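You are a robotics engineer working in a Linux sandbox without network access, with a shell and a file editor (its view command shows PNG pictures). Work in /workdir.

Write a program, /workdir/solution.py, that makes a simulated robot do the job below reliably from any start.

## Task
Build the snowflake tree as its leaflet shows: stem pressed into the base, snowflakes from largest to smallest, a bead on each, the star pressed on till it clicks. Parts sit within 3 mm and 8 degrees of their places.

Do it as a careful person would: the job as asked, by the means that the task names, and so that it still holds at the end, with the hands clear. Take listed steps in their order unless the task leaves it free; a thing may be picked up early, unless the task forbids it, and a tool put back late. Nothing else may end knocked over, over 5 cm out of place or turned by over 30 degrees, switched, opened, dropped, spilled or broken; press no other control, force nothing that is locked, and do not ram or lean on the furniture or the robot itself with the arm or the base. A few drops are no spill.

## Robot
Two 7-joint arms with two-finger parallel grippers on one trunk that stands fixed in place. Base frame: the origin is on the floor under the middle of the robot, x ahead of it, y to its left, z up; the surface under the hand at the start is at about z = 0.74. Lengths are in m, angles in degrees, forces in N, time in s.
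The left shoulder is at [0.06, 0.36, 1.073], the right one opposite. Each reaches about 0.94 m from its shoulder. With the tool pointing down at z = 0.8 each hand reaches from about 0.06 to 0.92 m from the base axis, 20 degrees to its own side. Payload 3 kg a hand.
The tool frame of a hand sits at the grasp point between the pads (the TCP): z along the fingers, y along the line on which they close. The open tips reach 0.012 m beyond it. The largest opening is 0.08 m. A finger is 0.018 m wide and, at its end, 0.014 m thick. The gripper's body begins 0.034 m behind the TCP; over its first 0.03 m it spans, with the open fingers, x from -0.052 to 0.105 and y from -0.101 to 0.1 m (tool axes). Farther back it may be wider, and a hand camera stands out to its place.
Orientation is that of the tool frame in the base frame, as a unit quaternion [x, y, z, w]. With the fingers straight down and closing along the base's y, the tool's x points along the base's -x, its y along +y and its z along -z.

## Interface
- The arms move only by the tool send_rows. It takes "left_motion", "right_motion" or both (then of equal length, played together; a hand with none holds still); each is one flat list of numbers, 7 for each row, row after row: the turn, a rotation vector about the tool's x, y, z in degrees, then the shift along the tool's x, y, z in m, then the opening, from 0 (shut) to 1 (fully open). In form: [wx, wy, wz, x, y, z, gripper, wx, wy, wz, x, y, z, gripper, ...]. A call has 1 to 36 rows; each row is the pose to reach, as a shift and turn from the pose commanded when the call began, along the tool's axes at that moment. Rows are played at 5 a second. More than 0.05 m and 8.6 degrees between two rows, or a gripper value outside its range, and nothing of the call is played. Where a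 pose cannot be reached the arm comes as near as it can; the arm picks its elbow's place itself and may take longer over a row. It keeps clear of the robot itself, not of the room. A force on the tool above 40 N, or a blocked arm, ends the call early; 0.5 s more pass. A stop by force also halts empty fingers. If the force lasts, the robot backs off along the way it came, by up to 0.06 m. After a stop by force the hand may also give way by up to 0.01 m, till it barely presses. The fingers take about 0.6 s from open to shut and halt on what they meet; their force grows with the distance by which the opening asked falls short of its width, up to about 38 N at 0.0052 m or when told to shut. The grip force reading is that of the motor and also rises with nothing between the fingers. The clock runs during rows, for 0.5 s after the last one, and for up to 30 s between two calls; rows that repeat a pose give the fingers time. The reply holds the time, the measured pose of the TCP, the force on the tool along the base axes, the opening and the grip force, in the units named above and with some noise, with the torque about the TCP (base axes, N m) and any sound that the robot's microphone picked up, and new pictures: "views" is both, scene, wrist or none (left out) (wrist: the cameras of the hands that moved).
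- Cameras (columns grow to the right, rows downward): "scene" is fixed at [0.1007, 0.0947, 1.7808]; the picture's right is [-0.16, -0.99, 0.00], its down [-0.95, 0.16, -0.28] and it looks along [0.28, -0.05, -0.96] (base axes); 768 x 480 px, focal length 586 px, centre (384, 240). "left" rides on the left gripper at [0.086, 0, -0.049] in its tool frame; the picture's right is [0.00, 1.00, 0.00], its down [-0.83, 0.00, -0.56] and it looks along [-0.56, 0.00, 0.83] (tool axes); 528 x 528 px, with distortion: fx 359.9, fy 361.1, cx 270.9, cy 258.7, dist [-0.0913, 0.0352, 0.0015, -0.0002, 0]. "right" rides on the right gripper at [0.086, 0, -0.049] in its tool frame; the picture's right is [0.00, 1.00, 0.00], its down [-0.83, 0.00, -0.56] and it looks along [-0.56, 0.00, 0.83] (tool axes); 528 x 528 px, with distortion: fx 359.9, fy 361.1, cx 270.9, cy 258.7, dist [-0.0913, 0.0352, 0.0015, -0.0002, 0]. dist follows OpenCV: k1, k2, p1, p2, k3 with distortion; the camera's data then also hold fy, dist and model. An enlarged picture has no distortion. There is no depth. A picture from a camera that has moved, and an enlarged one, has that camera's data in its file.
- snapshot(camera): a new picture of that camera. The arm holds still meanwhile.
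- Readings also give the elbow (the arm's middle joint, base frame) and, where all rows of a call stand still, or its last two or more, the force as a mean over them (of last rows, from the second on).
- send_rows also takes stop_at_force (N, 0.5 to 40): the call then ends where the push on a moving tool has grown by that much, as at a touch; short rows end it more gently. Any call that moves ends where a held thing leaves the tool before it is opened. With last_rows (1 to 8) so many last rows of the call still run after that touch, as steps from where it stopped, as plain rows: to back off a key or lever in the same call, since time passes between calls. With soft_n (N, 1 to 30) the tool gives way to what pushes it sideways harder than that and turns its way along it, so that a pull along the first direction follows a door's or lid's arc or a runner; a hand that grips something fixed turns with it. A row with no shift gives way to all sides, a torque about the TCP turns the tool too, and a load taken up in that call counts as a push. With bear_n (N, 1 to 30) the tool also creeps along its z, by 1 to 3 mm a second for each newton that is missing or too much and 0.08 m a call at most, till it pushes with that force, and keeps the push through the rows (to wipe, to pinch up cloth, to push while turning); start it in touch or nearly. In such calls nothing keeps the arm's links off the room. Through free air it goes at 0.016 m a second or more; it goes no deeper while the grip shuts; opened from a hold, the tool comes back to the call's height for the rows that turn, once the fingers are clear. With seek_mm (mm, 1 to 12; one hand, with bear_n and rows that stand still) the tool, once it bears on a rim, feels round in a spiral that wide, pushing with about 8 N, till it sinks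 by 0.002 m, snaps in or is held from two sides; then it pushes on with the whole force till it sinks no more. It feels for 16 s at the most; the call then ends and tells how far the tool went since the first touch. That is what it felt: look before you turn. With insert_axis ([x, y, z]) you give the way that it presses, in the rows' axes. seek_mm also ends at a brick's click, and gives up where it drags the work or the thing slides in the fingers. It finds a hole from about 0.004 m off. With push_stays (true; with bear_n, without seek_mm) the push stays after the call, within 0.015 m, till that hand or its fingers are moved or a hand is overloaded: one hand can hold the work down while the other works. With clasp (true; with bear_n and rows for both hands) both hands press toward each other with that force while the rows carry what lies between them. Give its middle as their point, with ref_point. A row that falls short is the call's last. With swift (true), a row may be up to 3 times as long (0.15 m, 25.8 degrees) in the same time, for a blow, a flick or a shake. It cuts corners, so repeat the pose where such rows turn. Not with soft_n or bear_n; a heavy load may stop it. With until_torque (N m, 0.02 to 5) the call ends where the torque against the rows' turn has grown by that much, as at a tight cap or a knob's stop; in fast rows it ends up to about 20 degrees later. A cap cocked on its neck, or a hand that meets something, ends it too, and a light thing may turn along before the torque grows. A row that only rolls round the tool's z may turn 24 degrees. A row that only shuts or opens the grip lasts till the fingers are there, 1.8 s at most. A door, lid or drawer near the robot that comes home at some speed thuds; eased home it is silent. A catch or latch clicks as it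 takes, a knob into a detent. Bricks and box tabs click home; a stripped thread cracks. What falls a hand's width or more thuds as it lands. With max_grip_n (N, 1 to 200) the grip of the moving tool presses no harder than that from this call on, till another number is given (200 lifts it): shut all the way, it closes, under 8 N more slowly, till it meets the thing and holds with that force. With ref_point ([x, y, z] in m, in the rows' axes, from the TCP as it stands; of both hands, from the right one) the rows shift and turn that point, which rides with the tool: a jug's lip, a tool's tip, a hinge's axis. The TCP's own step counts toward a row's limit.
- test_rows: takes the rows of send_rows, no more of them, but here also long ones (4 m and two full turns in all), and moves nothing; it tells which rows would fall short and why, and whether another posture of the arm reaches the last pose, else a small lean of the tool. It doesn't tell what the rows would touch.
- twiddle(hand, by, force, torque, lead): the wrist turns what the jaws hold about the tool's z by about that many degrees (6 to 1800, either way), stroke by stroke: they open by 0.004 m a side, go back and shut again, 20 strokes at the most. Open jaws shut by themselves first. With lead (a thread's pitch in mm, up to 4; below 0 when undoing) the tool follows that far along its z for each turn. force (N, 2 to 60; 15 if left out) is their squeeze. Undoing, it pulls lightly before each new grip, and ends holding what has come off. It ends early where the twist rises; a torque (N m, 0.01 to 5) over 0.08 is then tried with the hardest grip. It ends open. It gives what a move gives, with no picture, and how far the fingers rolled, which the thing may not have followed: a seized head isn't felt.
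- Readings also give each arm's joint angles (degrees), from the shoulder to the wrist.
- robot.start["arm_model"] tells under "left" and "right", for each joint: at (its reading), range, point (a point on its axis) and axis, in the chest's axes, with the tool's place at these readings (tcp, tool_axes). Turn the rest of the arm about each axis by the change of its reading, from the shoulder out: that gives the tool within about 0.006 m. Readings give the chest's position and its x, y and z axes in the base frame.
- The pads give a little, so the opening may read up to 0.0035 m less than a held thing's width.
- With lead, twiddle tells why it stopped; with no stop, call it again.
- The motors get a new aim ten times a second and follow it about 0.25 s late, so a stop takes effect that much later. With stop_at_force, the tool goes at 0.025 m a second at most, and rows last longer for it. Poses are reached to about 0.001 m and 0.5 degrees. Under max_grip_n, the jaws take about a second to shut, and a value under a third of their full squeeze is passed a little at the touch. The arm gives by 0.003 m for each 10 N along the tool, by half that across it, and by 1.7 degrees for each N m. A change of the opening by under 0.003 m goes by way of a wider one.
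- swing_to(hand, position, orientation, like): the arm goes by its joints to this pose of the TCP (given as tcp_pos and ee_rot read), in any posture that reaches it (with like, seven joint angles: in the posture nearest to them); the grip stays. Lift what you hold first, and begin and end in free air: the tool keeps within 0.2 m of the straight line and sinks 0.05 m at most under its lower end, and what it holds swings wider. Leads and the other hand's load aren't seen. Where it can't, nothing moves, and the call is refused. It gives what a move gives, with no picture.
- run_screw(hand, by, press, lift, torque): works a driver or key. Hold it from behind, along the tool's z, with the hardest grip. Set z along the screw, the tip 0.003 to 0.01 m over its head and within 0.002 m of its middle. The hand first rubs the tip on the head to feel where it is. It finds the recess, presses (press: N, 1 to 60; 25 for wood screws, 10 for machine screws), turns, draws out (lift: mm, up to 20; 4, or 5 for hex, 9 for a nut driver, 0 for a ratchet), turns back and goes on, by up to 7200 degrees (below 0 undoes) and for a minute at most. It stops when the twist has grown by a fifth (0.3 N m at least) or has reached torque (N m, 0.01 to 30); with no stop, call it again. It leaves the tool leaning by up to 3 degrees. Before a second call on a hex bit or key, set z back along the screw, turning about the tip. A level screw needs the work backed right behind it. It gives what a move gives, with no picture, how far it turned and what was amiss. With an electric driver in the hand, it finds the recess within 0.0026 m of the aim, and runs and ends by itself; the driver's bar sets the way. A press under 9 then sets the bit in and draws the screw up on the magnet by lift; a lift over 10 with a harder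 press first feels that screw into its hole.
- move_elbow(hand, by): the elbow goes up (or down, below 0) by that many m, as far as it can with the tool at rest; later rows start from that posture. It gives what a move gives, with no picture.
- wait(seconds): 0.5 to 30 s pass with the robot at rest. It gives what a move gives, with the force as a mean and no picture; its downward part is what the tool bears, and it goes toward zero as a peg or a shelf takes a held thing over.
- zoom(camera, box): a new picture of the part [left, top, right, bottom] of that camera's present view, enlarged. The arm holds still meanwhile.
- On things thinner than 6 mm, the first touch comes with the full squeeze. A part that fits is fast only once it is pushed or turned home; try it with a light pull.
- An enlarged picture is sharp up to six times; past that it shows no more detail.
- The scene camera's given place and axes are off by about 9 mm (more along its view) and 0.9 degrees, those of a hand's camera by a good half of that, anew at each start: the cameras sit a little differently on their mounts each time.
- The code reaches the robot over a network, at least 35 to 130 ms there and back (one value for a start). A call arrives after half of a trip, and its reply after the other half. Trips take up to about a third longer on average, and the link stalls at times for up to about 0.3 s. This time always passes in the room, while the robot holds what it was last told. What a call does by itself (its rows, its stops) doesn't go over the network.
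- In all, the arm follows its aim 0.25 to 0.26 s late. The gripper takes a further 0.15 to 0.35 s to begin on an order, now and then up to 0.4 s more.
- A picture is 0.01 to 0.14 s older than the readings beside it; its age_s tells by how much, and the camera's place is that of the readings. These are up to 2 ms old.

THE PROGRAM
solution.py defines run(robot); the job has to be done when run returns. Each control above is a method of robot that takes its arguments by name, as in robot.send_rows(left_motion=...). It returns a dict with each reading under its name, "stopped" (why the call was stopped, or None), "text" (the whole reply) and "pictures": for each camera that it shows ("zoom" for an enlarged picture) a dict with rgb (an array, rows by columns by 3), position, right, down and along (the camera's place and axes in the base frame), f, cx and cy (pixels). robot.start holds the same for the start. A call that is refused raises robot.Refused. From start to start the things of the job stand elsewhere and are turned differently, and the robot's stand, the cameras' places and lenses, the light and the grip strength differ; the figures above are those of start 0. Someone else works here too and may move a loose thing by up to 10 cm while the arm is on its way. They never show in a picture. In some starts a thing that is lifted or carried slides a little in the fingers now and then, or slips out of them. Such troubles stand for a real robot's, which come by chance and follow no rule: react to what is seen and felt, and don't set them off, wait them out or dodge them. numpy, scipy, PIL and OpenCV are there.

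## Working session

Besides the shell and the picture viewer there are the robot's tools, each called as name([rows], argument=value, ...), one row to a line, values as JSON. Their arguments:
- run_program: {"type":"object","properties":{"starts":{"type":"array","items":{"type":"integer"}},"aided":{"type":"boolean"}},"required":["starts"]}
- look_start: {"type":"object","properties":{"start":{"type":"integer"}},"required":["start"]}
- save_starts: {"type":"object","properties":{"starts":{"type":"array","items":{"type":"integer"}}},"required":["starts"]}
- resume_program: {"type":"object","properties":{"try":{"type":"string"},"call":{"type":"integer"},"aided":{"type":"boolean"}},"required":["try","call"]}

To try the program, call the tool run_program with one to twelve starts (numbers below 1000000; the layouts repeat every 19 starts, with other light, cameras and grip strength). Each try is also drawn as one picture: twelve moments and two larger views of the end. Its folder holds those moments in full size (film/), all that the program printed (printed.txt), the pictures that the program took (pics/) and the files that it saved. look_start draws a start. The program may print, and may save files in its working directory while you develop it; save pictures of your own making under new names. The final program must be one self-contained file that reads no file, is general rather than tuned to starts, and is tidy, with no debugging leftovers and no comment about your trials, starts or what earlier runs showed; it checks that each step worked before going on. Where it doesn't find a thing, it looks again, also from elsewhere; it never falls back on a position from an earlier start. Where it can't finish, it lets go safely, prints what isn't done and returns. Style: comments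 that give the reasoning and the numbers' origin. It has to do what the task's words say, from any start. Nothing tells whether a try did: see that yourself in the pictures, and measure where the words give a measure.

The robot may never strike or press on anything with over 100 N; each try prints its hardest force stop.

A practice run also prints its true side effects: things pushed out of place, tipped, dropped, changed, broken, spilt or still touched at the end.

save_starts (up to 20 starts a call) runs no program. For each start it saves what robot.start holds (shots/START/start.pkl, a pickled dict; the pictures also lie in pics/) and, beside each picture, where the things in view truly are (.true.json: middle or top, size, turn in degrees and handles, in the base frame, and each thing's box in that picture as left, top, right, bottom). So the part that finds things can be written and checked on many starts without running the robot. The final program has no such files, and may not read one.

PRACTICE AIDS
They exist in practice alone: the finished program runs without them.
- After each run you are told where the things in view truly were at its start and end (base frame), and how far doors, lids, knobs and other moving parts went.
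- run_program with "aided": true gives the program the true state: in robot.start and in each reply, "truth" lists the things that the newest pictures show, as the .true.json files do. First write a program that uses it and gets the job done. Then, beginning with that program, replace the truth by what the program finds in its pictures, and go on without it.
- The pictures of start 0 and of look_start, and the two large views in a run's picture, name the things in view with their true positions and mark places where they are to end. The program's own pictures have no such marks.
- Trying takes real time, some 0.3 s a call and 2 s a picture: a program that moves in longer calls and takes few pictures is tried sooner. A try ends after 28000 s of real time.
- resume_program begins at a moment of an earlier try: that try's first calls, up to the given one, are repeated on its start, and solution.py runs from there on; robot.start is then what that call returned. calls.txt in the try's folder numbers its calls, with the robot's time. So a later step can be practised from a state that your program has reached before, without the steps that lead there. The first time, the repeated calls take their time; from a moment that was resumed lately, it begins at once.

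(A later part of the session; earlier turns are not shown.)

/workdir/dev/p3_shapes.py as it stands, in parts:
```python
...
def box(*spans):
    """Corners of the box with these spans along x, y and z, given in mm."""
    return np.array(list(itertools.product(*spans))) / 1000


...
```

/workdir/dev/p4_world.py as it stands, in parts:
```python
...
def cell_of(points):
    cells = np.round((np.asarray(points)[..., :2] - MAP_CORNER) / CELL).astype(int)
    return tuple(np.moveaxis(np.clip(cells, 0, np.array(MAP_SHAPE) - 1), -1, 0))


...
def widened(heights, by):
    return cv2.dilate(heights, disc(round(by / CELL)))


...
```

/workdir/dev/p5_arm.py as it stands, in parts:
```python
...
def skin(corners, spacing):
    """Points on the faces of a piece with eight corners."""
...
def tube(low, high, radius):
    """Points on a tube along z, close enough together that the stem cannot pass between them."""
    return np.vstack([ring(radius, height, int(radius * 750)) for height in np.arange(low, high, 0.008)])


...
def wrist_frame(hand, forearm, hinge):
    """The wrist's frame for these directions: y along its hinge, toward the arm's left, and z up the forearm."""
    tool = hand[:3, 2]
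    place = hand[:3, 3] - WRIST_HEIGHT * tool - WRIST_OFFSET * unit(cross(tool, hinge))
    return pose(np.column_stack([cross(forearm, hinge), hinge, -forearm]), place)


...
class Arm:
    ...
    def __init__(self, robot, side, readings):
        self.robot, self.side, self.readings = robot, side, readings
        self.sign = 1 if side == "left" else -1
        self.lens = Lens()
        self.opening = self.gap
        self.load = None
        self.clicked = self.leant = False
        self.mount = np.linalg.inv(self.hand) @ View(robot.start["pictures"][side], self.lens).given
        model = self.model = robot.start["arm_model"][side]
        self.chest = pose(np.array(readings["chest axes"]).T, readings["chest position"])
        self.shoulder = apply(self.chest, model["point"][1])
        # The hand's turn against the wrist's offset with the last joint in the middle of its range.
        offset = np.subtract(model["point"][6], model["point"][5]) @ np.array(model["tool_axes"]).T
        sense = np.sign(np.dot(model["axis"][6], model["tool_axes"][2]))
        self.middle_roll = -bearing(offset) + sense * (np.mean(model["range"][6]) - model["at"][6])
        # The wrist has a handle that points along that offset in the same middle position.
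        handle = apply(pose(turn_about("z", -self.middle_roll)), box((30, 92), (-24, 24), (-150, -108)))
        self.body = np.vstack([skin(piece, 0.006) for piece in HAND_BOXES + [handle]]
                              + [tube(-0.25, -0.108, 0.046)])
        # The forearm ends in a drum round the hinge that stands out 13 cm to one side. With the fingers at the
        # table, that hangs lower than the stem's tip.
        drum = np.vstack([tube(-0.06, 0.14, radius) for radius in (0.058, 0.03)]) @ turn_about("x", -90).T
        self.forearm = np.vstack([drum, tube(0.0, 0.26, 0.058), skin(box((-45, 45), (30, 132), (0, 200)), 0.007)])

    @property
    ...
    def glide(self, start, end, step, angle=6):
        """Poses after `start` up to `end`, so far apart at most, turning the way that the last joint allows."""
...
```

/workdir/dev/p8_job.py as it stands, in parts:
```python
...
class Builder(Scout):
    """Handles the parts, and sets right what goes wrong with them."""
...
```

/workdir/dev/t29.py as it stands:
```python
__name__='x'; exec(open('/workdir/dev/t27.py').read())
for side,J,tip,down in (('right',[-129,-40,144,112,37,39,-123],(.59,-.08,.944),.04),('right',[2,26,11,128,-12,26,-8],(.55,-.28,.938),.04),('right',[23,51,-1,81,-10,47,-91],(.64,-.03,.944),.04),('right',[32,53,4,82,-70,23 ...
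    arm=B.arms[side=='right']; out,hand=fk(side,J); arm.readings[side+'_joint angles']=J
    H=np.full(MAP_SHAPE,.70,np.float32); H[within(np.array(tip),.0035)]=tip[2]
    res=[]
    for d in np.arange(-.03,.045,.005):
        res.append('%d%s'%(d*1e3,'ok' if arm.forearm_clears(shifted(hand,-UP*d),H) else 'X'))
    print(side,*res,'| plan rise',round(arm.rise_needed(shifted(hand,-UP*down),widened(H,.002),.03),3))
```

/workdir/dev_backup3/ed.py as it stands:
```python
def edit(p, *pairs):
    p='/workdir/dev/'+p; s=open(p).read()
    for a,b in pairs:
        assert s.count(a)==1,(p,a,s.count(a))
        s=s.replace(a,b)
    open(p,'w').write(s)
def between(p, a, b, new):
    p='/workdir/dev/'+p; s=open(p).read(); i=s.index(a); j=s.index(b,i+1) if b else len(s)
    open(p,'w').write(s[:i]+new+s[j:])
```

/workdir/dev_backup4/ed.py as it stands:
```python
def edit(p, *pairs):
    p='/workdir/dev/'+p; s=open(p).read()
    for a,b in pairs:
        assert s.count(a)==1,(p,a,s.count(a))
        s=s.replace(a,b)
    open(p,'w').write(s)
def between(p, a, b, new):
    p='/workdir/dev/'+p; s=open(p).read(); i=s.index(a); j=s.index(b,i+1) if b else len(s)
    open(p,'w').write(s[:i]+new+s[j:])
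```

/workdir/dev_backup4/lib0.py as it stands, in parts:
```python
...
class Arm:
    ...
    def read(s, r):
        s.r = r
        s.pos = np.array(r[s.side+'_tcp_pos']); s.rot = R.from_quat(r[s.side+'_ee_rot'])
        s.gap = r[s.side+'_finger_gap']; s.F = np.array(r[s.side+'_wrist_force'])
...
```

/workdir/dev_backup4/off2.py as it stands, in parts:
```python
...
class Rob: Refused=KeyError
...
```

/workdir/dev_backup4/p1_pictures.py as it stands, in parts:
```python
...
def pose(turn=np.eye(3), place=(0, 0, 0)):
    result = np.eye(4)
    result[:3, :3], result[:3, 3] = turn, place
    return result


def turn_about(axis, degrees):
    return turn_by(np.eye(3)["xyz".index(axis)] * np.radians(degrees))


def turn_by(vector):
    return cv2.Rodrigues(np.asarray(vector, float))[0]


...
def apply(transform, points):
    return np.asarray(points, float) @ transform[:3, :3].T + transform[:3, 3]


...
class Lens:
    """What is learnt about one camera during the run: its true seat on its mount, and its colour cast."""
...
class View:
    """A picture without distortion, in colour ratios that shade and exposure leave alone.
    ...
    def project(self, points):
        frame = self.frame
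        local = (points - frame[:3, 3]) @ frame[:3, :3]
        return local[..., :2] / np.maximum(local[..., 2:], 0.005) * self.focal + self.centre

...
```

run_program(starts=[47,37,36,23,8,13], aided=true)

```text
start 47: the program ran to its end; ended at 295 s after 157 calls; force stops 0; side effects: none; picture: runs/022_start47/film.png
truly, at the start (base frame, m): huge green snowflake middle [0.735, 0.2, 0.766], turned -90.0 degrees; red wooden bead middle [0.81, -0.001, 0.759], turned -40.0 degrees; large white snowflake middle [0.74, -0.355, 0.766], turned -67.0 degrees; red wooden bead middle [0.826, -0.139, 0.751], turned 108.0 degrees; large green snowflake middle [0.59, 0.19, 0.766], turned -44.0 degrees; red wooden bead middle [0.627, -0.269, 0.759], turned -148.0 degrees; medium white snowflake middle [0.6, -0.35, 0.766], turned -21.0 degrees; red wooden bead middle [0.451, -0.305, 0.747], turned -120.0 degrees; medium green snowflake middle [0.75, 0.065, 0.766], turned 2.0 degrees; red wooden bead middle [0.468, -0.254, 0.747], turned 161.0 degrees; small white snowflake middle [0.755, -0.225, 0.766], turned 25.0 degrees; red wooden bead middle [0.588, -0.033, 0.759], turned 131.0 degrees; small green snowflake middle [0.64, 0.07, 0.766], turned 48.0 degrees; red wooden bead middle [0.762, -0.157, 0.759], turned 79.0 degrees; tree stem middle [0.65, -0.23, 0.845], turned -90.0 degrees; gold star topper middle [0.535, -0.275, 0.783], turned -90.0 degrees
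truly, at the end (base frame, m): huge green snowflake middle [0.735, 0.2, 0.766], turned -90.0 degrees; red wooden bead middle [0.81, -0.001, 0.759], turned -40.0 degrees; large white snowflake middle [0.74, -0.355, 0.766], turned -67.0 degrees; red wooden bead middle [0.581, -0.183, 0.763], turned -153.0 degrees; large green snowflake middle [0.59, 0.19, 0.766], turned -44.0 degrees; red wooden bead middle [0.627, -0.269, 0.759], turned -148.0 degrees; medium white snowflake middle [0.6, -0.35, 0.766], turned -21.0 degrees; red wooden bead middle [0.451, -0.305, 0.747], turned -120.0 degrees; medium green snowflake middle [0.75, 0.065, 0.766], turned 2.0 degrees; red wooden bead middle [0.468, -0.254, 0.747], turned 161.0 degrees; small white snowflake middle [0.755, -0.225, 0.766], turned 25.0 degrees; red wooden bead middle [0.588, -0.033, 0.759], turned 131.0 degrees; small green snowflake middle [0.64, 0.07, 0.766], turned 48.0 degrees; red wooden bead middle [0.762, -0.157, 0.759], turned 79.0 degrees; tree stem middle [0.683, -0.092, 0.791], turned -67.0 degrees; gold star topper middle [0.535, -0.275, 0.783], turned -90.0 degrees
stem: it slipped out of the fingers
Stopped, because no hand can bring stem to the tree. Not done: stem, flake 1, bead 1, flake 2, bead 2, flake 3, bead 3, flake 4, bead 4, flake 5, bead 5, flake 6, bead 6, flake 7, bead 7, star.

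start 37: the program ran to its end; ended at 100 s after 68 calls; force stops 0; side effects: none; picture: runs/022_start37/film.png
truly, at the start (base frame, m): huge green snowflake middle [0.535, 0.35, 0.766], turned -90.0 degrees; red wooden bead middle [0.427, 0.457, 0.747], turned 8.0 degrees; large white snowflake middle [0.54, -0.205, 0.766], turned -67.0 degrees; red wooden bead middle [0.264, 0.141, 0.747], turned 128.0 degrees; large green snowflake middle [0.39, 0.34, 0.766], turned -44.0 degrees; red wooden bead middle [0.302, 0.228, 0.759], turned -112.0 degrees; medium white snowflake middle [0.4, -0.2, 0.766], turned -21.0 degrees; red wooden bead middle [0.271, -0.005, 0.747], turned 58.0 degrees; medium green snowflake middle [0.55, 0.215, 0.766], turned 2.0 degrees; red wooden bead middle [0.395, -0.096, 0.759], turned -23.0 degrees; small white snowflake middle [0.555, -0.075, 0.766], turned 25.0 degrees; red wooden bead middle [0.273, 0.044, 0.747], turned 56.0 degrees; small green snowflake middle [0.44, 0.22, 0.766], turned 48.0 degrees; red wooden bead middle [0.394, 0.048, 0.759], turned -99.0 degrees; tree stem middle [0.45, -0.08, 0.845], turned -90.0 degrees; gold star topper middle [0.335, -0.125, 0.783], turned -90.0 degrees
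truly, at the end (base frame, m): huge green snowflake middle [0.535, 0.35, 0.766], turned -90.0 degrees; red wooden bead middle [0.427, 0.457, 0.747], turned 8.0 degrees; large white snowflake middle [0.54, -0.205, 0.766], turned -67.0 degrees; red wooden bead middle [0.264, 0.141, 0.747], turned 128.0 degrees; large green snowflake middle [0.39, 0.34, 0.766], turned -44.0 degrees; red wooden bead middle [0.302, 0.228, 0.759], turned -112.0 degrees; medium white snowflake middle [0.4, -0.2, 0.766], turned -21.0 degrees; red wooden bead middle [0.271, -0.005, 0.747], turned 58.0 degrees; medium green snowflake middle [0.55, 0.215, 0.766], turned 2.0 degrees; red wooden bead middle [0.395, -0.096, 0.759], turned -23.0 degrees; small white snowflake middle [0.555, -0.075, 0.766], turned 25.0 degrees; red wooden bead middle [0.273, 0.044, 0.747], turned 56.0 degrees; small green snowflake middle [0.44, 0.22, 0.766], turned 48.0 degrees; red wooden bead middle [0.394, 0.048, 0.759], turned -99.0 degrees; tree stem middle [0.45, -0.08, 0.845], turned -90.0 degrees; gold star topper middle [0.335, -0.125, 0.783], turned -90.0 degrees
Stopped, because the left hand did not get to where it was sent (its forearm has no room). Not done: stem, flake 1, bead 1, flake 2, bead 2, flake 3, bead 3, flake 4, bead 4, flake 5, bead 5, flake 6, bead 6, flake 7, bead 7, star.

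start 36: the program ran to its end; ended at 95 s after 67 calls; force stops 0; side effects: none; picture: runs/022_start36/film.png
truly, at the start (base frame, m): huge green snowflake middle [0.635, 0.3, 0.766], turned -90.0 degrees; red wooden bead middle [0.703, 0.1, 0.759], turned -111.0 degrees; large white snowflake middle [0.64, -0.255, 0.766], turned -67.0 degrees; red wooden bead middle [0.355, 0.228, 0.747], turned 2.0 degrees; large green snowflake middle [0.49, 0.29, 0.766], turned -44.0 degrees; red wooden bead middle [0.404, 0.063, 0.759], turned -86.0 degrees; medium white snowflake middle [0.5, -0.25, 0.766], turned -21.0 degrees; red wooden bead middle [0.373, -0.189, 0.747], turned -14.0 degrees; medium green snowflake middle [0.65, 0.165, 0.766], turned 2.0 degrees; red wooden bead middle [0.37, -0.105, 0.747], turned -90.0 degrees; small white snowflake middle [0.655, -0.125, 0.766], turned 25.0 degrees; red wooden bead middle [0.478, 0.119, 0.759], turned -96.0 degrees; small green snowflake middle [0.54, 0.17, 0.766], turned 48.0 degrees; red wooden bead middle [0.586, -0.124, 0.759], turned -85.0 degrees; tree stem middle [0.55, -0.13, 0.845], turned -90.0 degrees; gold star topper middle [0.435, -0.175, 0.783], turned -90.0 degrees
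truly, at the end (base frame, m): huge green snowflake middle [0.635, 0.3, 0.766], turned -90.0 degrees; red wooden bead middle [0.703, 0.1, 0.759], turned -111.0 degrees; large white snowflake middle [0.64, -0.255, 0.766], turned -67.0 degrees; red wooden bead middle [0.355, 0.228, 0.747], turned 2.0 degrees; large green snowflake middle [0.49, 0.29, 0.766], turned -44.0 degrees; red wooden bead middle [0.404, 0.063, 0.759], turned -86.0 degrees; medium white snowflake middle [0.5, -0.25, 0.766], turned -21.0 degrees; red wooden bead middle [0.373, -0.189, 0.747], turned -14.0 degrees; medium green snowflake middle [0.65, 0.165, 0.766], turned 2.0 degrees; red wooden bead middle [0.37, -0.105, 0.747], turned -90.0 degrees; small white snowflake middle [0.655, -0.125, 0.766], turned 25.0 degrees; red wooden bead middle [0.478, 0.119, 0.759], turned -96.0 degrees; small green snowflake middle [0.54, 0.17, 0.766], turned 48.0 degrees; red wooden bead middle [0.586, -0.124, 0.759], turned -85.0 degrees; tree stem middle [0.55, -0.13, 0.845], turned -90.0 degrees; gold star topper middle [0.435, -0.175, 0.783], turned -90.0 degrees
Stopped, because the left hand did not get to where it was sent (its forearm has no room). Not done: stem, flake 1, bead 1, flake 2, bead 2, flake 3, bead 3, flake 4, bead 4, flake 5, bead 5, flake 6, bead 6, flake 7, bead 7, star.

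start 23: the program ran to its end; ended at 94 s after 65 calls; force stops 0; side effects: none; picture: runs/022_start23/film.png
truly, at the start (base frame, m): huge green snowflake middle [0.685, 0.3, 0.766], turned -90.0 degrees; red wooden bead middle [0.722, 0.043, 0.759], turned 55.0 degrees; large white snowflake middle [0.69, -0.255, 0.766], turned -67.0 degrees; red wooden bead middle [0.452, 0.142, 0.759], turned 161.0 degrees; large green snowflake middle [0.54, 0.29, 0.766], turned -44.0 degrees; red wooden bead middle [0.592, -0.079, 0.759], turned 82.0 degrees; medium white snowflake middle [0.55, -0.25, 0.766], turned -21.0 degrees; red wooden bead middle [0.514, -0.097, 0.759], turned 124.0 degrees; medium green snowflake middle [0.7, 0.165, 0.766], turned 2.0 degrees; red wooden bead middle [0.486, 0.102, 0.759], turned 135.0 degrees; small white snowflake middle [0.705, -0.125, 0.766], turned 25.0 degrees; red wooden bead middle [0.541, -0.051, 0.759], turned 28.0 degrees; small green snowflake middle [0.59, 0.17, 0.766], turned 48.0 degrees; red wooden bead middle [0.457, -0.083, 0.759], turned 140.0 degrees; tree stem middle [0.6, -0.13, 0.845], turned -90.0 degrees; gold star topper middle [0.485, -0.175, 0.783], turned -90.0 degrees
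truly, at the end (base frame, m): huge green snowflake middle [0.685, 0.3, 0.766], turned -90.0 degrees; red wooden bead middle [0.722, 0.043, 0.759], turned 55.0 degrees; large white snowflake middle [0.69, -0.255, 0.766], turned -67.0 degrees; red wooden bead middle [0.452, 0.142, 0.759], turned 161.0 degrees; large green snowflake middle [0.54, 0.29, 0.766], turned -44.0 degrees; red wooden bead middle [0.592, -0.079, 0.759], turned 82.0 degrees; medium white snowflake middle [0.55, -0.25, 0.766], turned -21.0 degrees; red wooden bead middle [0.514, -0.097, 0.759], turned 124.0 degrees; medium green snowflake middle [0.7, 0.165, 0.766], turned 2.0 degrees; red wooden bead middle [0.486, 0.102, 0.759], turned 135.0 degrees; small white snowflake middle [0.705, -0.125, 0.766], turned 25.0 degrees; red wooden bead middle [0.541, -0.051, 0.759], turned 28.0 degrees; small green snowflake middle [0.59, 0.17, 0.766], turned 48.0 degrees; red wooden bead middle [0.457, -0.083, 0.759], turned 140.0 degrees; tree stem middle [0.6, -0.13, 0.845], turned -90.0 degrees; gold star topper middle [0.485, -0.175, 0.783], turned -90.0 degrees
Stopped, because the left hand did not get to where it was sent (its forearm has no room). Not done: stem, flake 1, bead 1, flake 2, bead 2, flake 3, bead 3, flake 4, bead 4, flake 5, bead 5, flake 6, bead 6, flake 7, bead 7, star.

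start 8: the program ran to its end; ended at 2089 s after 1269 calls; force stops 0; side effects: none; picture: runs/022_start8/film.png
truly, at the start (base frame, m): huge green snowflake middle [0.635, 0.2, 0.766], turned -90.0 degrees; red wooden bead middle [0.513, -0.113, 0.759], turned -8.0 degrees; large white snowflake middle [0.64, -0.355, 0.766], turned -67.0 degrees; red wooden bead middle [0.48, -0.151, 0.759], turned 24.0 degrees; large green snowflake middle [0.49, 0.19, 0.766], turned -44.0 degrees; red wooden bead middle [0.559, -0.188, 0.759], turned 32.0 degrees; medium white snowflake middle [0.5, -0.35, 0.766], turned -21.0 degrees; red wooden bead middle [0.503, -0.225, 0.759], turned 171.0 degrees; medium green snowflake middle [0.65, 0.065, 0.766], turned 2.0 degrees; red wooden bead middle [0.496, -0.016, 0.759], turned -179.0 degrees; small white snowflake middle [0.655, -0.225, 0.766], turned 25.0 degrees; red wooden bead middle [0.393, -0.374, 0.759], turned -112.0 degrees; small green snowflake middle [0.54, 0.07, 0.766], turned 48.0 degrees; red wooden bead middle [0.365, -0.202, 0.747], turned -49.0 degrees; tree stem middle [0.55, -0.23, 0.845], turned -90.0 degrees; gold star topper middle [0.435, -0.275, 0.783], turned -90.0 degrees
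truly, at the end (base frame, m): huge green snowflake middle [0.494, -0.135, 0.8], turned -93.0 degrees; red wooden bead middle [0.494, -0.135, 0.828], turned -57.0 degrees; large white snowflake middle [0.495, -0.135, 0.819], turned -121.0 degrees; red wooden bead middle [0.648, -0.13, 0.759], turned 115.0 degrees; large green snowflake middle [0.718, -0.065, 0.763], turned -145.0 degrees; red wooden bead middle [0.733, -0.064, 0.75], turned -175.0 degrees; medium white snowflake middle [0.738, -0.074, 0.763], turned -152.0 degrees; red wooden bead middle [0.765, -0.044, 0.75], turned 45.0 degrees; medium green snowflake middle [0.762, -0.047, 0.762], turned -172.0 degrees; red wooden bead middle [0.494, -0.135, 0.81], turned -147.0 degrees; small white snowflake middle [0.495, -0.135, 0.838], turned -2.0 degrees; red wooden bead middle [0.393, -0.374, 0.759], turned -112.0 degrees; small green snowflake middle [0.54, 0.07, 0.766], turned 48.0 degrees; red wooden bead middle [0.365, -0.202, 0.747], turned -49.0 degrees; tree stem middle [0.495, -0.135, 0.852], turned -91.0 degrees; gold star topper middle [0.435, -0.275, 0.783], turned -90.0 degrees
truly, parts that move: red mailer right front ear turns from 90 (shut) to 0 (open) degrees: -0 at the start, -0 to -0 on the way, -0 at the end
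flake 1: the left hand did not get to where it was sent (its forearm has no room)
flake 1: the left hand did not get to where it was sent (its forearm has no room)
flake 1: the left hand did not get to where it was sent (its forearm has no room)
flake 1: the left hand did not get to where it was sent (its forearm has no room)
flake 1: the left hand did not get to where it was sent (its forearm has no room)
flake 1: the left hand did not get to where it was sent (its forearm has no room)
bead: the left hand did not get to where it was sent (its forearm has no room)
bead: the left hand did not get to where it was sent (its forearm has no room)
flake 2: it slipped out of the fingers
flake 2: the hand met something on the way down
flake 2: the hand met something on the way down
flake 3: the left hand did not get to where it was sent (its forearm has no room)
flake 3: the left hand did not get to where it was sent (its forearm has no room)
flake 3: the left hand did not get to where it was sent (its forearm has no room)
flake 3: the left hand did not get to where it was sent (its forearm has no room)
flake 3: the left hand did not get to where it was sent (its forearm has no room)
bead: it slipped out of the fingers
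flake 4: it slipped out of the fingers
flake 5: it slipped out of the fingers
flake 5: the left hand did not get to where it was sent (its forearm has no room)
flake 5: the left hand did not get to where it was sent (its forearm has no room)
flake 5: the left hand did not get to where it was sent (its forearm has no room)
flake 6: it is not where it was seen
flake 6: it cannot be made out in the fingers
flake 6: it does not go onto the stem
flake 6: the left hand did not get to where it was sent (its forearm has no room)
flake 6: it is not seen in its seat
tree: the tree is not found again
flake 6: it is not where it was seen
Stopped, because no hand can bring flake 6 to the tree. Not done: flake 6, bead 6, flake 7, bead 7, star.

start 13: the program ran to its end; ended at 2751 s after 1623 calls; force stops 0; side effects: none; picture: runs/022_start13/film.png
truly, at the start (base frame, m): huge green snowflake middle [0.635, 0.15, 0.766], turned -90.0 degrees; red wooden bead middle [0.398, 0.066, 0.759], turned -34.0 degrees; large white snowflake middle [0.64, -0.405, 0.766], turned -67.0 degrees; red wooden bead middle [0.391, 0.138, 0.759], turned 109.0 degrees; large green snowflake middle [0.49, 0.14, 0.766], turned -44.0 degrees; red wooden bead middle [0.35, -0.174, 0.747], turned 119.0 degrees; medium white snowflake middle [0.5, -0.4, 0.766], turned -21.0 degrees; red wooden bead middle [0.631, -0.049, 0.759], turned -66.0 degrees; medium green snowflake middle [0.65, 0.015, 0.766], turned 2.0 degrees; red wooden bead middle [0.43, -0.256, 0.759], turned 75.0 degrees; small white snowflake middle [0.655, -0.275, 0.766], turned 25.0 degrees; red wooden bead middle [0.586, -0.224, 0.759], turned 25.0 degrees; small green snowflake middle [0.54, 0.02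, 0.766], turned 48.0 degrees; red wooden bead middle [0.361, -0.093, 0.747], turned -34.0 degrees; tree stem middle [0.55, -0.28, 0.845], turned -90.0 degrees; gold star topper middle [0.435, -0.325, 0.783], turned -90.0 degrees
truly, at the end (base frame, m): huge green snowflake middle [0.59, -0.13, 0.8], turned -90.0 degrees; red wooden bead middle [0.59, -0.13, 0.904], turned -26.0 degrees; large white snowflake middle [0.591, -0.13, 0.819], turned -57.0 degrees; red wooden bead middle [0.59, -0.13, 0.923], turned 113.0 degrees; large green snowflake middle [0.59, -0.13, 0.838], turned -28.0 degrees; red wooden bead middle [0.59, -0.13, 0.885], turned 118.0 degrees; medium white snowflake middle [0.59, -0.13, 0.857], turned 3.0 degrees; red wooden bead middle [0.59, -0.13, 0.847], turned -50.0 degrees; medium green snowflake middle [0.59, -0.13, 0.875], turned -26.0 degrees; red wooden bead middle [0.591, -0.13, 0.828], turned 76.0 degrees; small white snowflake middle [0.59, -0.13, 0.894], turned 3.0 degrees; red wooden bead middle [0.59, -0.13, 0.81], turned 72.0 degrees; small green snowflake middle [0.59, -0.13, 0.913], turned 34.0 degrees; red wooden bead middle [0.59, -0.13, 0.866], turned -35.0 degrees; tree stem middle [0.59, -0.13, 0.852], turned -82.0 degrees; gold star topper middle [0.59, -0.129, 0.963], turned -90.0 degrees
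truly, parts that move: red mailer right front ear turns from 90 (shut) to 0 (open) degrees: -0 at the start, -0 to -0 on the way, -0 at the end; red mailer right inner wall turns from 90 (shut) to 0 (open) degrees: 0 at the start, 0 to 0 on the way, 0 at the end
)
flake 1: the left hand did not get to where it was sent (its forearm has no room)
flake 1: the left hand did not get to where it was sent (its forearm has no room)
flake 1: the left hand did not get to where it was sent (its forearm has no room)
bead: the tree cannot be made out under it
bead: it is not where it was seen
flake 3: the left hand did not get to where it was sent (its forearm has no room)
flake 3: the left hand did not get to where it was sent (its forearm has no room)
flake 3: the left hand did not get to where it was sent (its forearm has no room)
flake 3: the left hand did not get to where it was sent (its forearm has no room)
flake 3: the left hand did not get to where it was sent (its forearm has no room)
bead: the left hand did not get to where it was sent (its forearm has no room)
bead: the left hand did not get to where it was sent (its forearm has no room)
bead: the left hand did not get to where it was sent (its forearm has no room)
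bead: the left hand did not get to where it was sent (its forearm has no room)
bead: the left hand did not get to where it was sent (its forearm has no room)
flake 4: it slipped out of the fingers
bead: the left hand did not get to where it was sent (its forearm has no room)
bead: the left hand did not get to where it was sent (its forearm has no room)
flake 5: the left hand did not get to where it was sent (its forearm has no room)
bead: the left hand did not get to where it was sent (its forearm has no room)
bead: the left hand did not get to where it was sent (its forearm has no room)
bead: the left hand did not get to where it was sent (its forearm has no room)
bead: the left hand did not get to where it was sent (its forearm has no room)
bead: the left hand did not get to where it was sent (its forearm has no room)
bead: the left hand did not get to where it was sent (its forearm has no room)
bead: the left hand did not get to where it was sent (its forearm has no room)
bead: the left hand did not get to where it was sent (its forearm has no room)
bead: the left hand did not get to where it was sent (its forearm has no room)
bead: the left hand did not get to where it was sent (its forearm has no room)
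bead: the left hand did not get to where it was sent (its forearm has no room)
bead: the left hand did not get to where it was sent (its forearm has no room)
star: it slipped out of the fingers
between grips: the left hand did not get to where it was sent (its forearm has no room)
The tree is built.
```

```bash
cd /workdir; tail -12 runs/022_start36/log.txt | cut -c1-200; echo; grep -n -B6 "forearm has no room" runs/022_start13/log.txt | grep -v "stops so far\|hardest" | cut -c1-200 | head -40
```

```text
[41 58s]     move_elbow
[44 65s]   travel left [0.536 0.155 1.067] head -160 tilt 25 J [-35  11  56 109   7  83  40] model roll -78 bend 85
[48 70s]   travel left [0.447 0.014 1.052] head -120 tilt 5 J [-37 -15  77 124  11  60  93] model roll -151 bend 60
[51 71s]     move_elbow
[53 76s]   travel left [0.401 0.257 1.052] head 155 tilt 5 J [ -2 -38  18 157  14  55 -20] model roll -37 bend 54
[56 77s]     move_elbow
[57 80s]   travel left [0.478 0.273 1.052] head 110 tilt 5 J [ 18 -21  -7 144   2  54 -60] model roll 17 bend 55
[61 85s]   travel left [0.523 0.177 1.044] head 65 tilt 34 J [ 24  -4   8 129 -37  64 -64] model roll 19 bend 65
[65 88s]     move_elbow
[65 88s]   travel left [0.522 0.102 1.034] head 20 tilt 34 J [ 26  -8   7 138 -45  37 -93] model roll 50 bend 38
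[67 95s]   travel left [0.427 0.421 1.112] head 112 tilt 41 J [  8 -39 -32 151  25  63 -97] model roll 67 bend 75
[67 95s] end cpu 5

84-[133 230s]   travel right [ 0.436 -0.424  1.101] head -118 tilt 34 J [ -5 -35 -17 151  28  60 -94] model roll -57 bend 66
85-[134 230s]   choose flake 1 left [0.616 0.119 0.771] head 60 tilt 0 cost 7.1 fall 0.058 cpu 0.3
86-[134 230s] pick ['flake 1']
87-[135 231s]     move_elbow
88-[137 237s]     move_elbow
89-[137 237s]   travel left [0.616 0.119 0.811] head 60 tilt 0 J [ 24  32   0 114   0  34 -97] model roll 52 bend 34
90:[137 237s] MISHAP in pick the left hand did not get to where it was sent (its forearm has no room)
--
96-[154 260s]   found flake [0.6349 0.151  0.765 ] tilt 0 ERR [-0.1  1.  -1. ] yaw 0.0 truetilt 0
97-[154 260s] sweep ['flake 1']
98-[155 260s]   choose flake 1 left [0.597 0.151 0.771] head 0 tilt 0 cost 8.2 fall 0.066 cpu 0.2
99-[155 260s] pick ['flake 1']
100-[157 264s]     move_elbow
101-[157 264s]   travel left [0.597 0.151 0.811] head 0 tilt 0 J [  12   28    8  121   -8   31 -153] model roll 114 bend 31
102:[157 264s] MISHAP in pick the left hand did not get to where it was sent (its forearm has no room)
--
108-[173 288s]   found flake [0.6348 0.151  0.765 ] tilt 0 ERR [-0.2  1.  -1. ] yaw 0.0 truetilt 0
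109-[173 288s] sweep ['flake 1']
110-[174 288s]   choose flake 1 left [0.654 0.119 0.771] head 120 tilt 0 cost 8.1 fall 0.058 cpu 0.2
111-[174 288s] pick ['flake 1']
112-[177 296s]     move_elbow
113-[177 296s]   travel left [0.654 0.119 0.811] head 120 tilt 0 J [ 27  37  -6 106   6  38 -41] model roll -7 bend 37
114:[177 296s] MISHAP in pick the left hand did not get to where it was sent (its forearm has no room)
--
147-[241 406s]   found flake [0.635  0.1515 0.765 ] tilt 0 ERR [-0.   0.5 -1. ] yaw -0.5 truetilt 0
148-[241 406s] sweep ['flake 1']
149-[242 406s]   choose flake 1 left [0.654 0.184 0.771] head -120 tilt 0 cost 10.7 fall 0.066 cpu 0.2
150-[242 406s] pick ['flake 1']
151-[245 417s]     move_elbow
152-[245 417s]   travel left [0.654 0.184 0.811] head -120 tilt 0 J [ 14  34   3 111  -3  35  77] model roll -121 bend 35
153:[245 417s] MISHAP in pick the left hand did not get to where it was sent (its forearm has no room)
--
159-[261 435s]   found flake [0.6348 0.1516 0.765 ] tilt 0 ERR [-0.2  0.6 -1. ] yaw -0.5 truetilt 0
160-[261 435s] sweep ['flake 1']
161-[262 435s]   choose flake 1 left [0.616 0.119 0.771] head 60 tilt 0 cost 11.9 fall 0.058 cpu 0.2
162-[262 435s] pick ['flake 1']
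163-[264 440s]     move_elbow
164-[264 440s]   travel left [0.616 0.119 0.811] head 60 tilt 0 J [  3  33  20 114 -19  36 -84] model roll 52 bend 34
165:[264 440s] MISHAP in pick the left hand did not get to where it was sent (its forearm has no room)
--
```

```bash
cd /workdir; grep -n "def forearm_clears" -A10 dev/p5_arm.py; grep -n "def travel" -A32 dev/p5_arm.py; python - <<'EOF'
import pickle
s=pickle.load(open('shots/17/start.pkl','rb')); print(s['arm_model']['left']); print(s['left_joint angles'])
EOF
```

```text
156:    def forearm_clears(self, hand, heights):
157-        """Whether the forearm, turned as the joints now read, clears the map once the hand is lowered to that pose."""
158-        turn, axes = self.chest[:3, :3], np.array(self.model["axis"])
159-        changes = np.subtract(self.readings[self.side + "_joint angles"], self.model["at"])
160-        for axis, change in zip(axes[:5], changes):
161-            turn = turn @ turn_by(axis * np.radians(change))
162-        points = apply(wrist_frame(hand, turn @ axes[4], turn @ axes[5]), self.forearm)
163-        return np.all(widened(heights, 0.004)[cell_of(points)] < points[:, 2])
164-
165-    def glide(self, start, end, step, angle=6):
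166-        """Poses after `start` up to `end`, so far apart at most, turning the way that the last joint allows."""
247:    def travel(self, end, heights, then_down=0.0):
248-        """Go to a pose as low as 25 mm of room under and around arm and load allow, and straight down at the end.
249-
250-        then_down: how much lower the hand is to go afterwards.
251-        """
252-        self.raise_elbow(0.05)
253-        path = [self.hand] + self.glide(self.hand, end, 0.015, 3.5)
254-        room = widened(heights, 0.025)
255-        load = [apply(self.load.placing, self.load.shape.corners)] if self.load else []
256-        # On the way, the creeping elbow swings the wrist round by up to 45 degrees.
257-        levels = [hand[2, 3] + max(0.0, self.rise_needed(hand, room, self.gap, load, (-45, 0, 45)) + 0.025)
258-                  for hand in path]
259-        # One hill without dips, begun a step early and ended a step late.
260-        levels = np.minimum(np.maximum.accumulate(levels), np.maximum.accumulate(levels[::-1])[::-1])
261-        levels = ndimage.maximum_filter1d(levels, 3)
262-        over = [shifted(hand, UP * (level - hand[2, 3])) for hand, level in zip(path, levels)]
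263-        across = [hand for before, after in zip(over, over[1:]) for hand in self.glide(before, after, 0.02)]
264-        # The arm cuts corners unless their pose is repeated.
265-        stopped = self.send(self.glide(path[0], over[0], 0.03) + [over[0]] + across[1::2] + [over[-1]] * 2)
266-        lowest = shifted(end, -UP * then_down)
267-        if not stopped and not self.forearm_clears(lowest, heights):
268-            self.raise_elbow(0.0)
269-            stopped = None if self.forearm_clears(lowest, heights) else "its forearm has no room"
270-        if not stopped and over[-1][2, 3] > end[2, 3]:
271-            stopped = self.line(end, 0.025)
272-        if stopped or difference(self.hand, end)[0] > 0.012:
273-            raise Mishap(f"the {self.side} hand did not get to where it was sent ({stopped})")
274-
275-    def set_fingers(self, opening, force=None):
276-        self.opening, self.load = opening, None
277-        self.send([self.hand] * 2, **({"max_grip_n": force} if force else {}))
278-
279-    def look(self, points=None):
{'at': [2.39, 2.47, -0.12, 126.91, 0.0, 50.63, 2.29], 'range': [[-164.0, 164.0], [-99.0, 99.0], [-164.0, 164.0], [6.0, 174.0], [-164.0, 164.0], [-33.0, 179.0], [-209.0, 119.0]], 'point': [[0.06, 0.36, 0.0], [0.06, 0.36, 0.0], [0.0736, 0.3594, 0.3157], [0.1559, 0.3562, 0.3122], [0.5048, 0.3423, 0.1323], [0.5048, 0.3423, 0.1323], [0.5928, 0.3388, 0.0253]], 'axis': [[0.0, 0.0, -1.0], [0.0417, 0.9991, 0.0], [-0.043, 0.0018, -0.9991], [0.0397, 0.9992, 0.0001], [-0.7724, 0.0306, 0.6344], [0.0397, 0.9992, 0.0], [0.0, 0.0, 1.0]], 'slides': [False, False, False, False, False, False, False], 'tcp': [0.5928, 0.3388, -0.0747], 'tool_axes': [[-1.0, -0.0003, 0.0], [-0.0003, 1.0, 0.0], [0.0, 0.0, -1.0]]}
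[2.4, 2.5, -0.1, 126.9, 0.0, 50.6, 2.3]
```

```bash
cd /workdir; python - <<'EOF'
exec(open('dev/ed.py').read())
between('p5_arm.py','    def forearm_clears(','    def glide(','''    def forearm_points(self, hand):
        """Points on the forearm, turned as the joints now read, once the hand is lowered to that pose."""
        turn, axes = self.chest[:3, :3], np.array(self.model["axis"])
        changes = np.subtract(self.readings[self.side + "_joint angles"], self.model["at"])
        for axis, change in zip(axes[:5], changes):
            turn = turn @ turn_by(axis * np.radians(change))
        return apply(wrist_frame(hand, -self.sign * turn @ axes[4], turn @ axes[5]), self.forearm)

    def forearm_clears(self, hand, heights):
        points = self.forearm_points(hand)
        return np.all(widened(heights, 0.004)[cell_of(points)] < points[:, 2])

''')
EOF
cat > dev/t37.py <<'EOF'
exec(open('/workdir/dev/off2.py').read())
ims=[]
for s in (17,3):
    rob=Rob(); rob.start=pickle.load(open(f'shots/{s}/start.pkl','rb')); B=Builder(rob)
    p=rob.start['pictures']['scene']; v=View(p,Lens()); im=np.ascontiguousarray(p['rgb'][...,::-1]); raw=im.copy()
    for arm in B.arms:
        for q in v.project(arm.forearm_points(arm.hand)[::7]): cv2.circle(im,(int(q[0]),int(q[1])),1,(0,0,255),-1)
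    ims.append(np.hstack([raw,im]))
cv2.imwrite('pics/t37.png',np.vstack(ims))
EOF
python dev/t37.py
```

```text
(no output)
```

View /workdir/pics/t37.png

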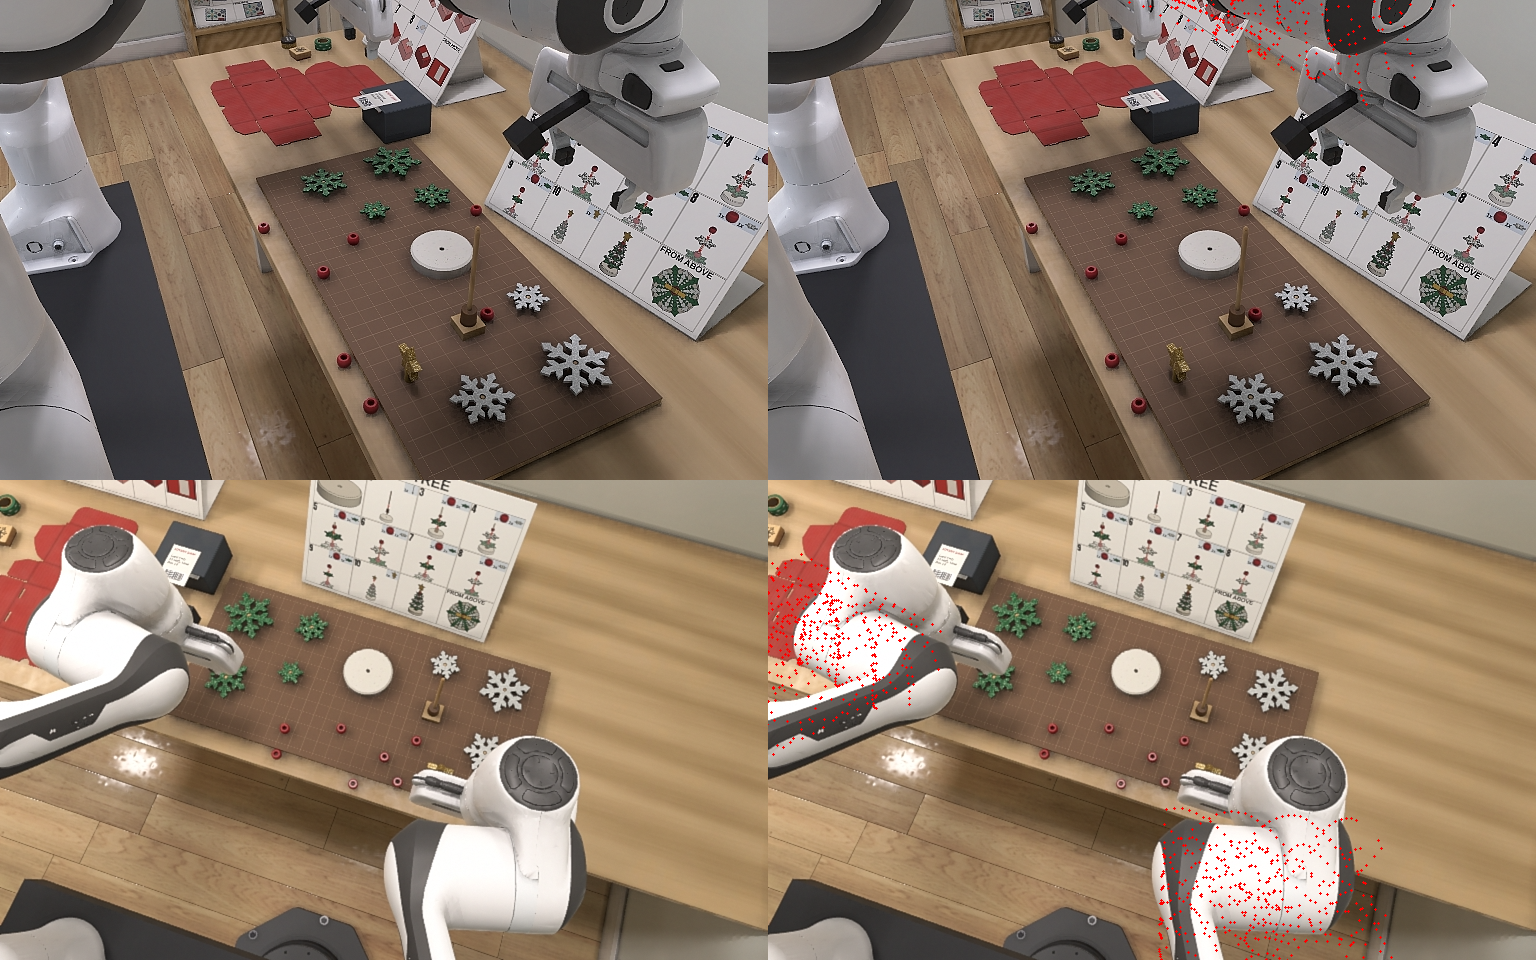

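```bash
cd /workdir; python - <<'EOF'
exec(open('dev/ed.py').read())
edit('p5_arm.py',('''        # The forearm ends in a drum round the hinge that stands out 13 cm to one side. With the fingers at the
        # table, that hangs lower than the stem's tip.
        drum = np.vstack([tube(-0.06, 0.14, radius) for radius in (0.058, 0.03)]) @ turn_about("x", -90).T
        self.forearm = np.vstack([drum, tube(0.0, 0.26, 0.058), skin(box((-45, 45), (30, 132), (0, 200)), 0.007)])
''','''        # The forearm ends in a drum round the hinge that stands out 13 cm toward the other arm. With the fingers
        # at the table, that hangs lower than the stem's tip.
        drum = np.vstack([tube(-0.06, 0.14, radius) for radius in (0.058, 0.03)]) @ turn_about("x", -90).T
        bridge = skin(box((-45, 45), (30, 132), (0, 200)), 0.007)
        self.forearm = np.vstack([drum, bridge, tube(0.0, 0.26, 0.058)]) * [1, -self.sign, 1]
'''))
EOF
python dev/t29.py; grep -v "stops so far\|hardest\|travel\|move_elbow\|inspect_load\|is_still\|test_rows" runs/022_start8/log.txt | grep -n "FAULT\|MISHAP\|tree\|check_seat\|choose" | grep -v "no room" | cut -c1-165 | sed -n 1,400p > /tmp/l.txt; wc -l /tmp/l.txt; grep -n "FAULT\|find_tree_again\|move_tree\|tree False\|check_seat [TF]" /tmp/l.txt | cut -c1-150
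```

```text
right -30ok -24ok -19ok -14ok -9ok -4ok 0ok 5ok 10ok 15ok 20X 25X 30X 35X 40X | plan rise -0.008
right -30ok -24ok -19ok -14ok -9ok -4ok 0ok 5ok 10ok 15ok 20ok 25ok 30X 35X 40X | plan rise 0.009
right -30ok -24ok -19ok -14ok -9ok -4ok 0ok 5X 10X 15X 20X 25X 30X 35X 40X | plan rise 0.035
right -30ok -24ok -19X -14X -9X -4X 0X 5X 10X 15X 20X 25X 30X 35X 40X | plan rise 0.022
left -30ok -24ok -19ok -14ok -9X -4X 0X 5X 10X 15X 20X 25X 30X 35X 40X | plan rise 0.057
161 /tmp/l.txt
6:44:[140 229s]   check_seat True cpu 0.0
19:91:[292 454s]   check_seat True cpu 0.4
24:100:[324 527s]   check_seat False cpu 0.3
27:109:[356 604s]   check_seat False cpu 0.2
32:121:[382 669s]   check_seat True cpu 0.1
36:128:[395 690s] FAULT drop at [ 0.5922 -0.0584  0.984 ]
40:133:[416 720s]   check_seat False cpu 1.2
44:144:[441 759s]   check_seat False cpu 1.1
48:155:[466 798s]   check_seat False cpu 1.3
53:169:[496 845s]   check_seat True cpu 0.3
60:181:[521 888s]   check_seat True cpu 0.1
72:222:[655 1090s]   check_seat True cpu 0.3
76:230:[667 1112s] FAULT drop at [ 0.4871 -0.1494  0.8587]
83:245:[715 1182s]   check_seat True cpu 0.1
87:252:[728 1204s] FAULT drop at [ 0.6157 -0.0647  0.9773]
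91:257:[748 1231s]   check_seat True cpu 1.1
96:267:[774 1269s]   check_seat True cpu 0.1
100:274:[787 1288s] FAULT drop at [0.6336 0.0653 0.8413]
110:307:[902 1476s]   check_seat True cpu 0.3
117:319:[925 1511s]   check_seat True cpu 0.1
146:400:[1158 1857s]   check_seat False cpu 0.4
148:403:[1175 1879s]   check_seat False cpu 1.6
151:425:[1195 1940s] move_tree ['flake 6']
153:427:[1215 2008s] find_tree_again ['flake 6']
154:429:[1229 2027s] MISHAP in find_tree_again the tree is not found again
155:430:[1229 2027s] MISHAP in move_tree the tree is not found again
156:431:[1231 2030s] find_tree_again ['flake 6']
157:433:[1246 2052s] MISHAP in find_tree_again the tree is not found again
```

```bash
cd /workdir; sed -n 50,112p /tmp/l.txt | cut -c1-150
```

```text
165:[485 830s]   fit046 inspect_tree stem q 0.39 d [0.4 0.9 0.1] 0.2 deg tilt 0.3 ERR [-0.7 -0.8 -1.1] yaw -0.0 truetilt 1
166:[485 830s]   tree True [ 0.5902 -0.0804] sway [-0.2  0.4]
168:[496 845s]   fit049 check_seat flake q 0.52 d [-0.1  0.5  1.3] 7.9 deg tilt 7.9 ERR [ 0.  -0.9 -0.3] yaw -0.3 truetilt 11
169:[496 845s]   check_seat True cpu 0.3
170:[496 845s]   fit050 inspect_tree stem q 0.43 d [0.2 1.3 0.1] 1.1 deg tilt 1.0 ERR [-0.2 -0.4 -1. ] yaw 0.0 truetilt 1
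171:[496 845s]   tree True [ 0.5902 -0.0804] sway [-1.1 -1.3]
172:[497 845s]   choose bead right [ 0.515 -0.113  0.768] head -165 tilt 17 cost 10.7 fall 0.075 cpu 4.9
177:[511 877s]   fit055 inspect_tree stem q 1.00 d [ 0.   0.2 -0.7] 0.1 deg tilt 0.7 ERR [-0.4 -0.8 -1.8] yaw -0.0 truetilt 1
178:[511 877s]   tree True [ 0.5902 -0.0804] sway [-1.4 -1.1]
180:[521 888s]   fit058 check_seat bead q 0.79 d [1.  2.  3.6] 3.9 deg tilt 3.6 ERR [-0.2  0.2 -1.6] yaw 0.0 truetilt 5
181:[521 888s]   check_seat True cpu 0.1
182:[521 888s]   fit059 inspect_tree stem q 0.61 d [ 1.   1.3 -0.1] 0.2 deg tilt 0.4 ERR [-0.3 -0.5 -1.2] yaw 0.0 truetilt 1
183:[521 888s]   tree True [ 0.5902 -0.0804] sway [-0.1  0.6]
184:[523 893s]   choose flake 3 left [0.522 0.182 0.771] head 166 tilt 0 cost 4.5 fall 0.028 cpu 0.4
190:[543 919s]   choose flake 3 left [0.499 0.159 0.771] head 106 tilt 0 cost 4.8 fall 0.028 cpu 0.2
196:[563 947s]   choose flake 3 left [0.512 0.213 0.771] head -134 tilt 0 cost 5.3 fall 0.028 cpu 0.1
202:[582 975s]   choose flake 3 left [0.467 0.167 0.771] head 46 tilt 0 cost 5.3 fall 0.028 cpu 0.1
208:[602 1003s]   choose flake 3 left [0.458 0.198 0.771] head -14 tilt 0 cost 6.8 fall 0.028 cpu 0.2
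214:[624 1042s]   choose flake 3 right [0.521 0.182 0.771] head 166 tilt 0 cost 6.9 fall 0.028 cpu 0.4
218:[641 1073s]   fit063 inspect_tree stem q 0.29 d [0.3 0.6 0.2] 0.4 deg tilt 0.4 ERR [-0.  -0.8 -1. ] yaw -0.0 truetilt 1
219:[641 1073s]   tree True [ 0.5902 -0.0804] sway [1.4 0.7]
221:[655 1090s]   fit067 check_seat flake q 0.71 d [0.1 1.3 4. ] 4.9 deg tilt 4.6 ERR [-0.2  0.1 -0.7] yaw -0.5 truetilt 5
222:[655 1090s]   check_seat True cpu 0.3
223:[655 1090s]   fit068 inspect_tree stem q 0.60 d [1.  1.8 0.2] 1.2 deg tilt 0.8 ERR [ 0.1  0.4 -0.9] yaw -0.0 truetilt 1
224:[655 1090s]   tree True [ 0.5902 -0.0804] sway [ 0.7 -0.5]
225:[656 1090s]   choose bead right [ 0.48  -0.151  0.766] head -103 tilt 0 cost 2.7 fall 0.058 cpu 1.9
230:[667 1112s] FAULT drop at [ 0.4871 -0.1494  0.8587]
231:[670 1118s] MISHAP in bring it slipped out of the fingers
232:[670 1118s] MISHAP in thread it slipped out of the fingers
236:[688 1140s]   choose bead right [ 0.48  -0.152  0.766] head -150 tilt 0 cost 2.7 fall 0.058 cpu 1.8
241:[705 1170s]   fit076 inspect_tree stem q 1.00 d [-0.1  0.2 -0.3] 0.2 deg tilt 0.4 ERR [-0.6 -0.7 -1.4] yaw 0.0 truetilt 1
242:[705 1170s]   tree True [ 0.5902 -0.0804] sway [ 0.6 -0.8]
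244:[715 1182s]   fit079 check_seat bead q 0.70 d [0.7 1.2 3.2] 3.7 deg tilt 3.4 ERR [ 0.2  0.4 -0.9] yaw 0.0 truetilt 5
245:[715 1182s]   check_seat True cpu 0.1
246:[715 1182s]   fit080 inspect_tree stem q 0.63 d [0.1 1.8 0.5] 0.8 deg tilt 1.2 ERR [ 0.4  0.3 -0.6] yaw 0.0 truetilt 1
247:[715 1182s]   tree True [ 0.5902 -0.0804] sway [ 2.6 -0.6]
248:[716 1182s]   choose flake 4 right [ 0.53  -0.346  0.771] head -171 tilt 0 cost 3.0 fall 0.009 cpu 0.1
252:[728 1204s] FAULT drop at [ 0.6157 -0.0647  0.9773]
253:[731 1210s] MISHAP in bring it slipped out of the fingers
254:[731 1210s] MISHAP in thread it slipped out of the fingers
256:[748 1231s]   fit083 check_seat flake q 0.63 d [-0.2  1.4  3.5] 5.7 deg tilt 4.1 ERR [ 0.2 -0.3 -1.1] yaw -0.7 truetilt 5
257:[748 1231s]   check_seat True cpu 1.1
258:[749 1231s]   choose bead right [ 0.467 -0.195  0.766] head -60 tilt 0 cost 2.6 fall 0.039 cpu 1.9
263:[764 1258s]   fit088 inspect_tree stem q 0.91 d [-0.   0.1 -0. ] 0.7 deg tilt 0.3 ERR [-0.5 -1.6 -1.1] yaw 0.0 truetilt 1
264:[764 1258s]   tree True [ 0.5902 -0.0804] sway [ 0.6 -0.6]
266:[774 1269s]   fit091 check_seat bead q 0.80 d [-0.2  1.   4.5] 4.0 deg tilt 4.1 ERR [ 0.3 -0.8  0.3] yaw 0.0 truetilt 4
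267:[774 1269s]   check_seat True cpu 0.1
268:[774 1269s]   fit092 inspect_tree stem q 0.66 d [0.2 1.4 0.5] 0.5 deg tilt 0.4 ERR [-0.1 -0.3 -0.6] yaw -0.0 truetilt 1
269:[774 1269s]   tree True [ 0.5902 -0.0804] sway [-0.8  0.7]
270:[775 1269s]   choose flake 5 right [0.649 0.092 0.771] head -88 tilt 0 cost 3.2 fall 0.000 cpu 0.1
274:[787 1288s] FAULT drop at [0.6336 0.0653 0.8413]
275:[790 1295s] MISHAP in bring it slipped out of the fingers
276:[790 1295s] MISHAP in thread it slipped out of the fingers
281:[818 1346s]   choose flake 5 left [0.673 0.079 0.771] head -149 tilt 0 cost 4.3 fall 0.000 cpu 0.1
287:[838 1374s]   choose flake 5 left [0.625 0.051 0.771] head 31 tilt 0 cost 2.3 fall 0.000 cpu 0.1
293:[857 1403s]   choose flake 5 left [0.65  0.037 0.771] head 91 tilt 0 cost 3.3 fall 0.000 cpu 0.1
299:[878 1438s]   choose flake 5 right [0.672 0.079 0.771] head -149 tilt 0 cost 4.3 fall 0.000 cpu 0.3
303:[892 1463s]   fit098 inspect_tree stem q 0.28 d [ 0.2  0.2 -0. ] 0.3 deg tilt 0.7 ERR [-0.1 -0.4 -1.2] yaw -0.0 truetilt 1
304:[892 1463s]   tree True [ 0.5902 -0.0804] sway [-0.9  1.9]
306:[902 1476s]   fit101 check_seat flake q 0.70 d [ 1.4 -1.3  3.2] 4.2 deg tilt 4.0 ERR [-0.9 -0.5 -0.4] yaw -0.5 truetilt 4
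307:[902 1476s]   check_seat True cpu 0.3
308:[902 1476s]   fit102 inspect_tree stem q 0.55 d [ 0.4 -0.2  0.5] 0.7 deg tilt 0.5 ERR [-0.  -1.1 -0.6] yaw -0.0 truetilt 1
309:[902 1476s]   tree True [ 0.5902 -0.0804] sway [1.3 0.9]
```

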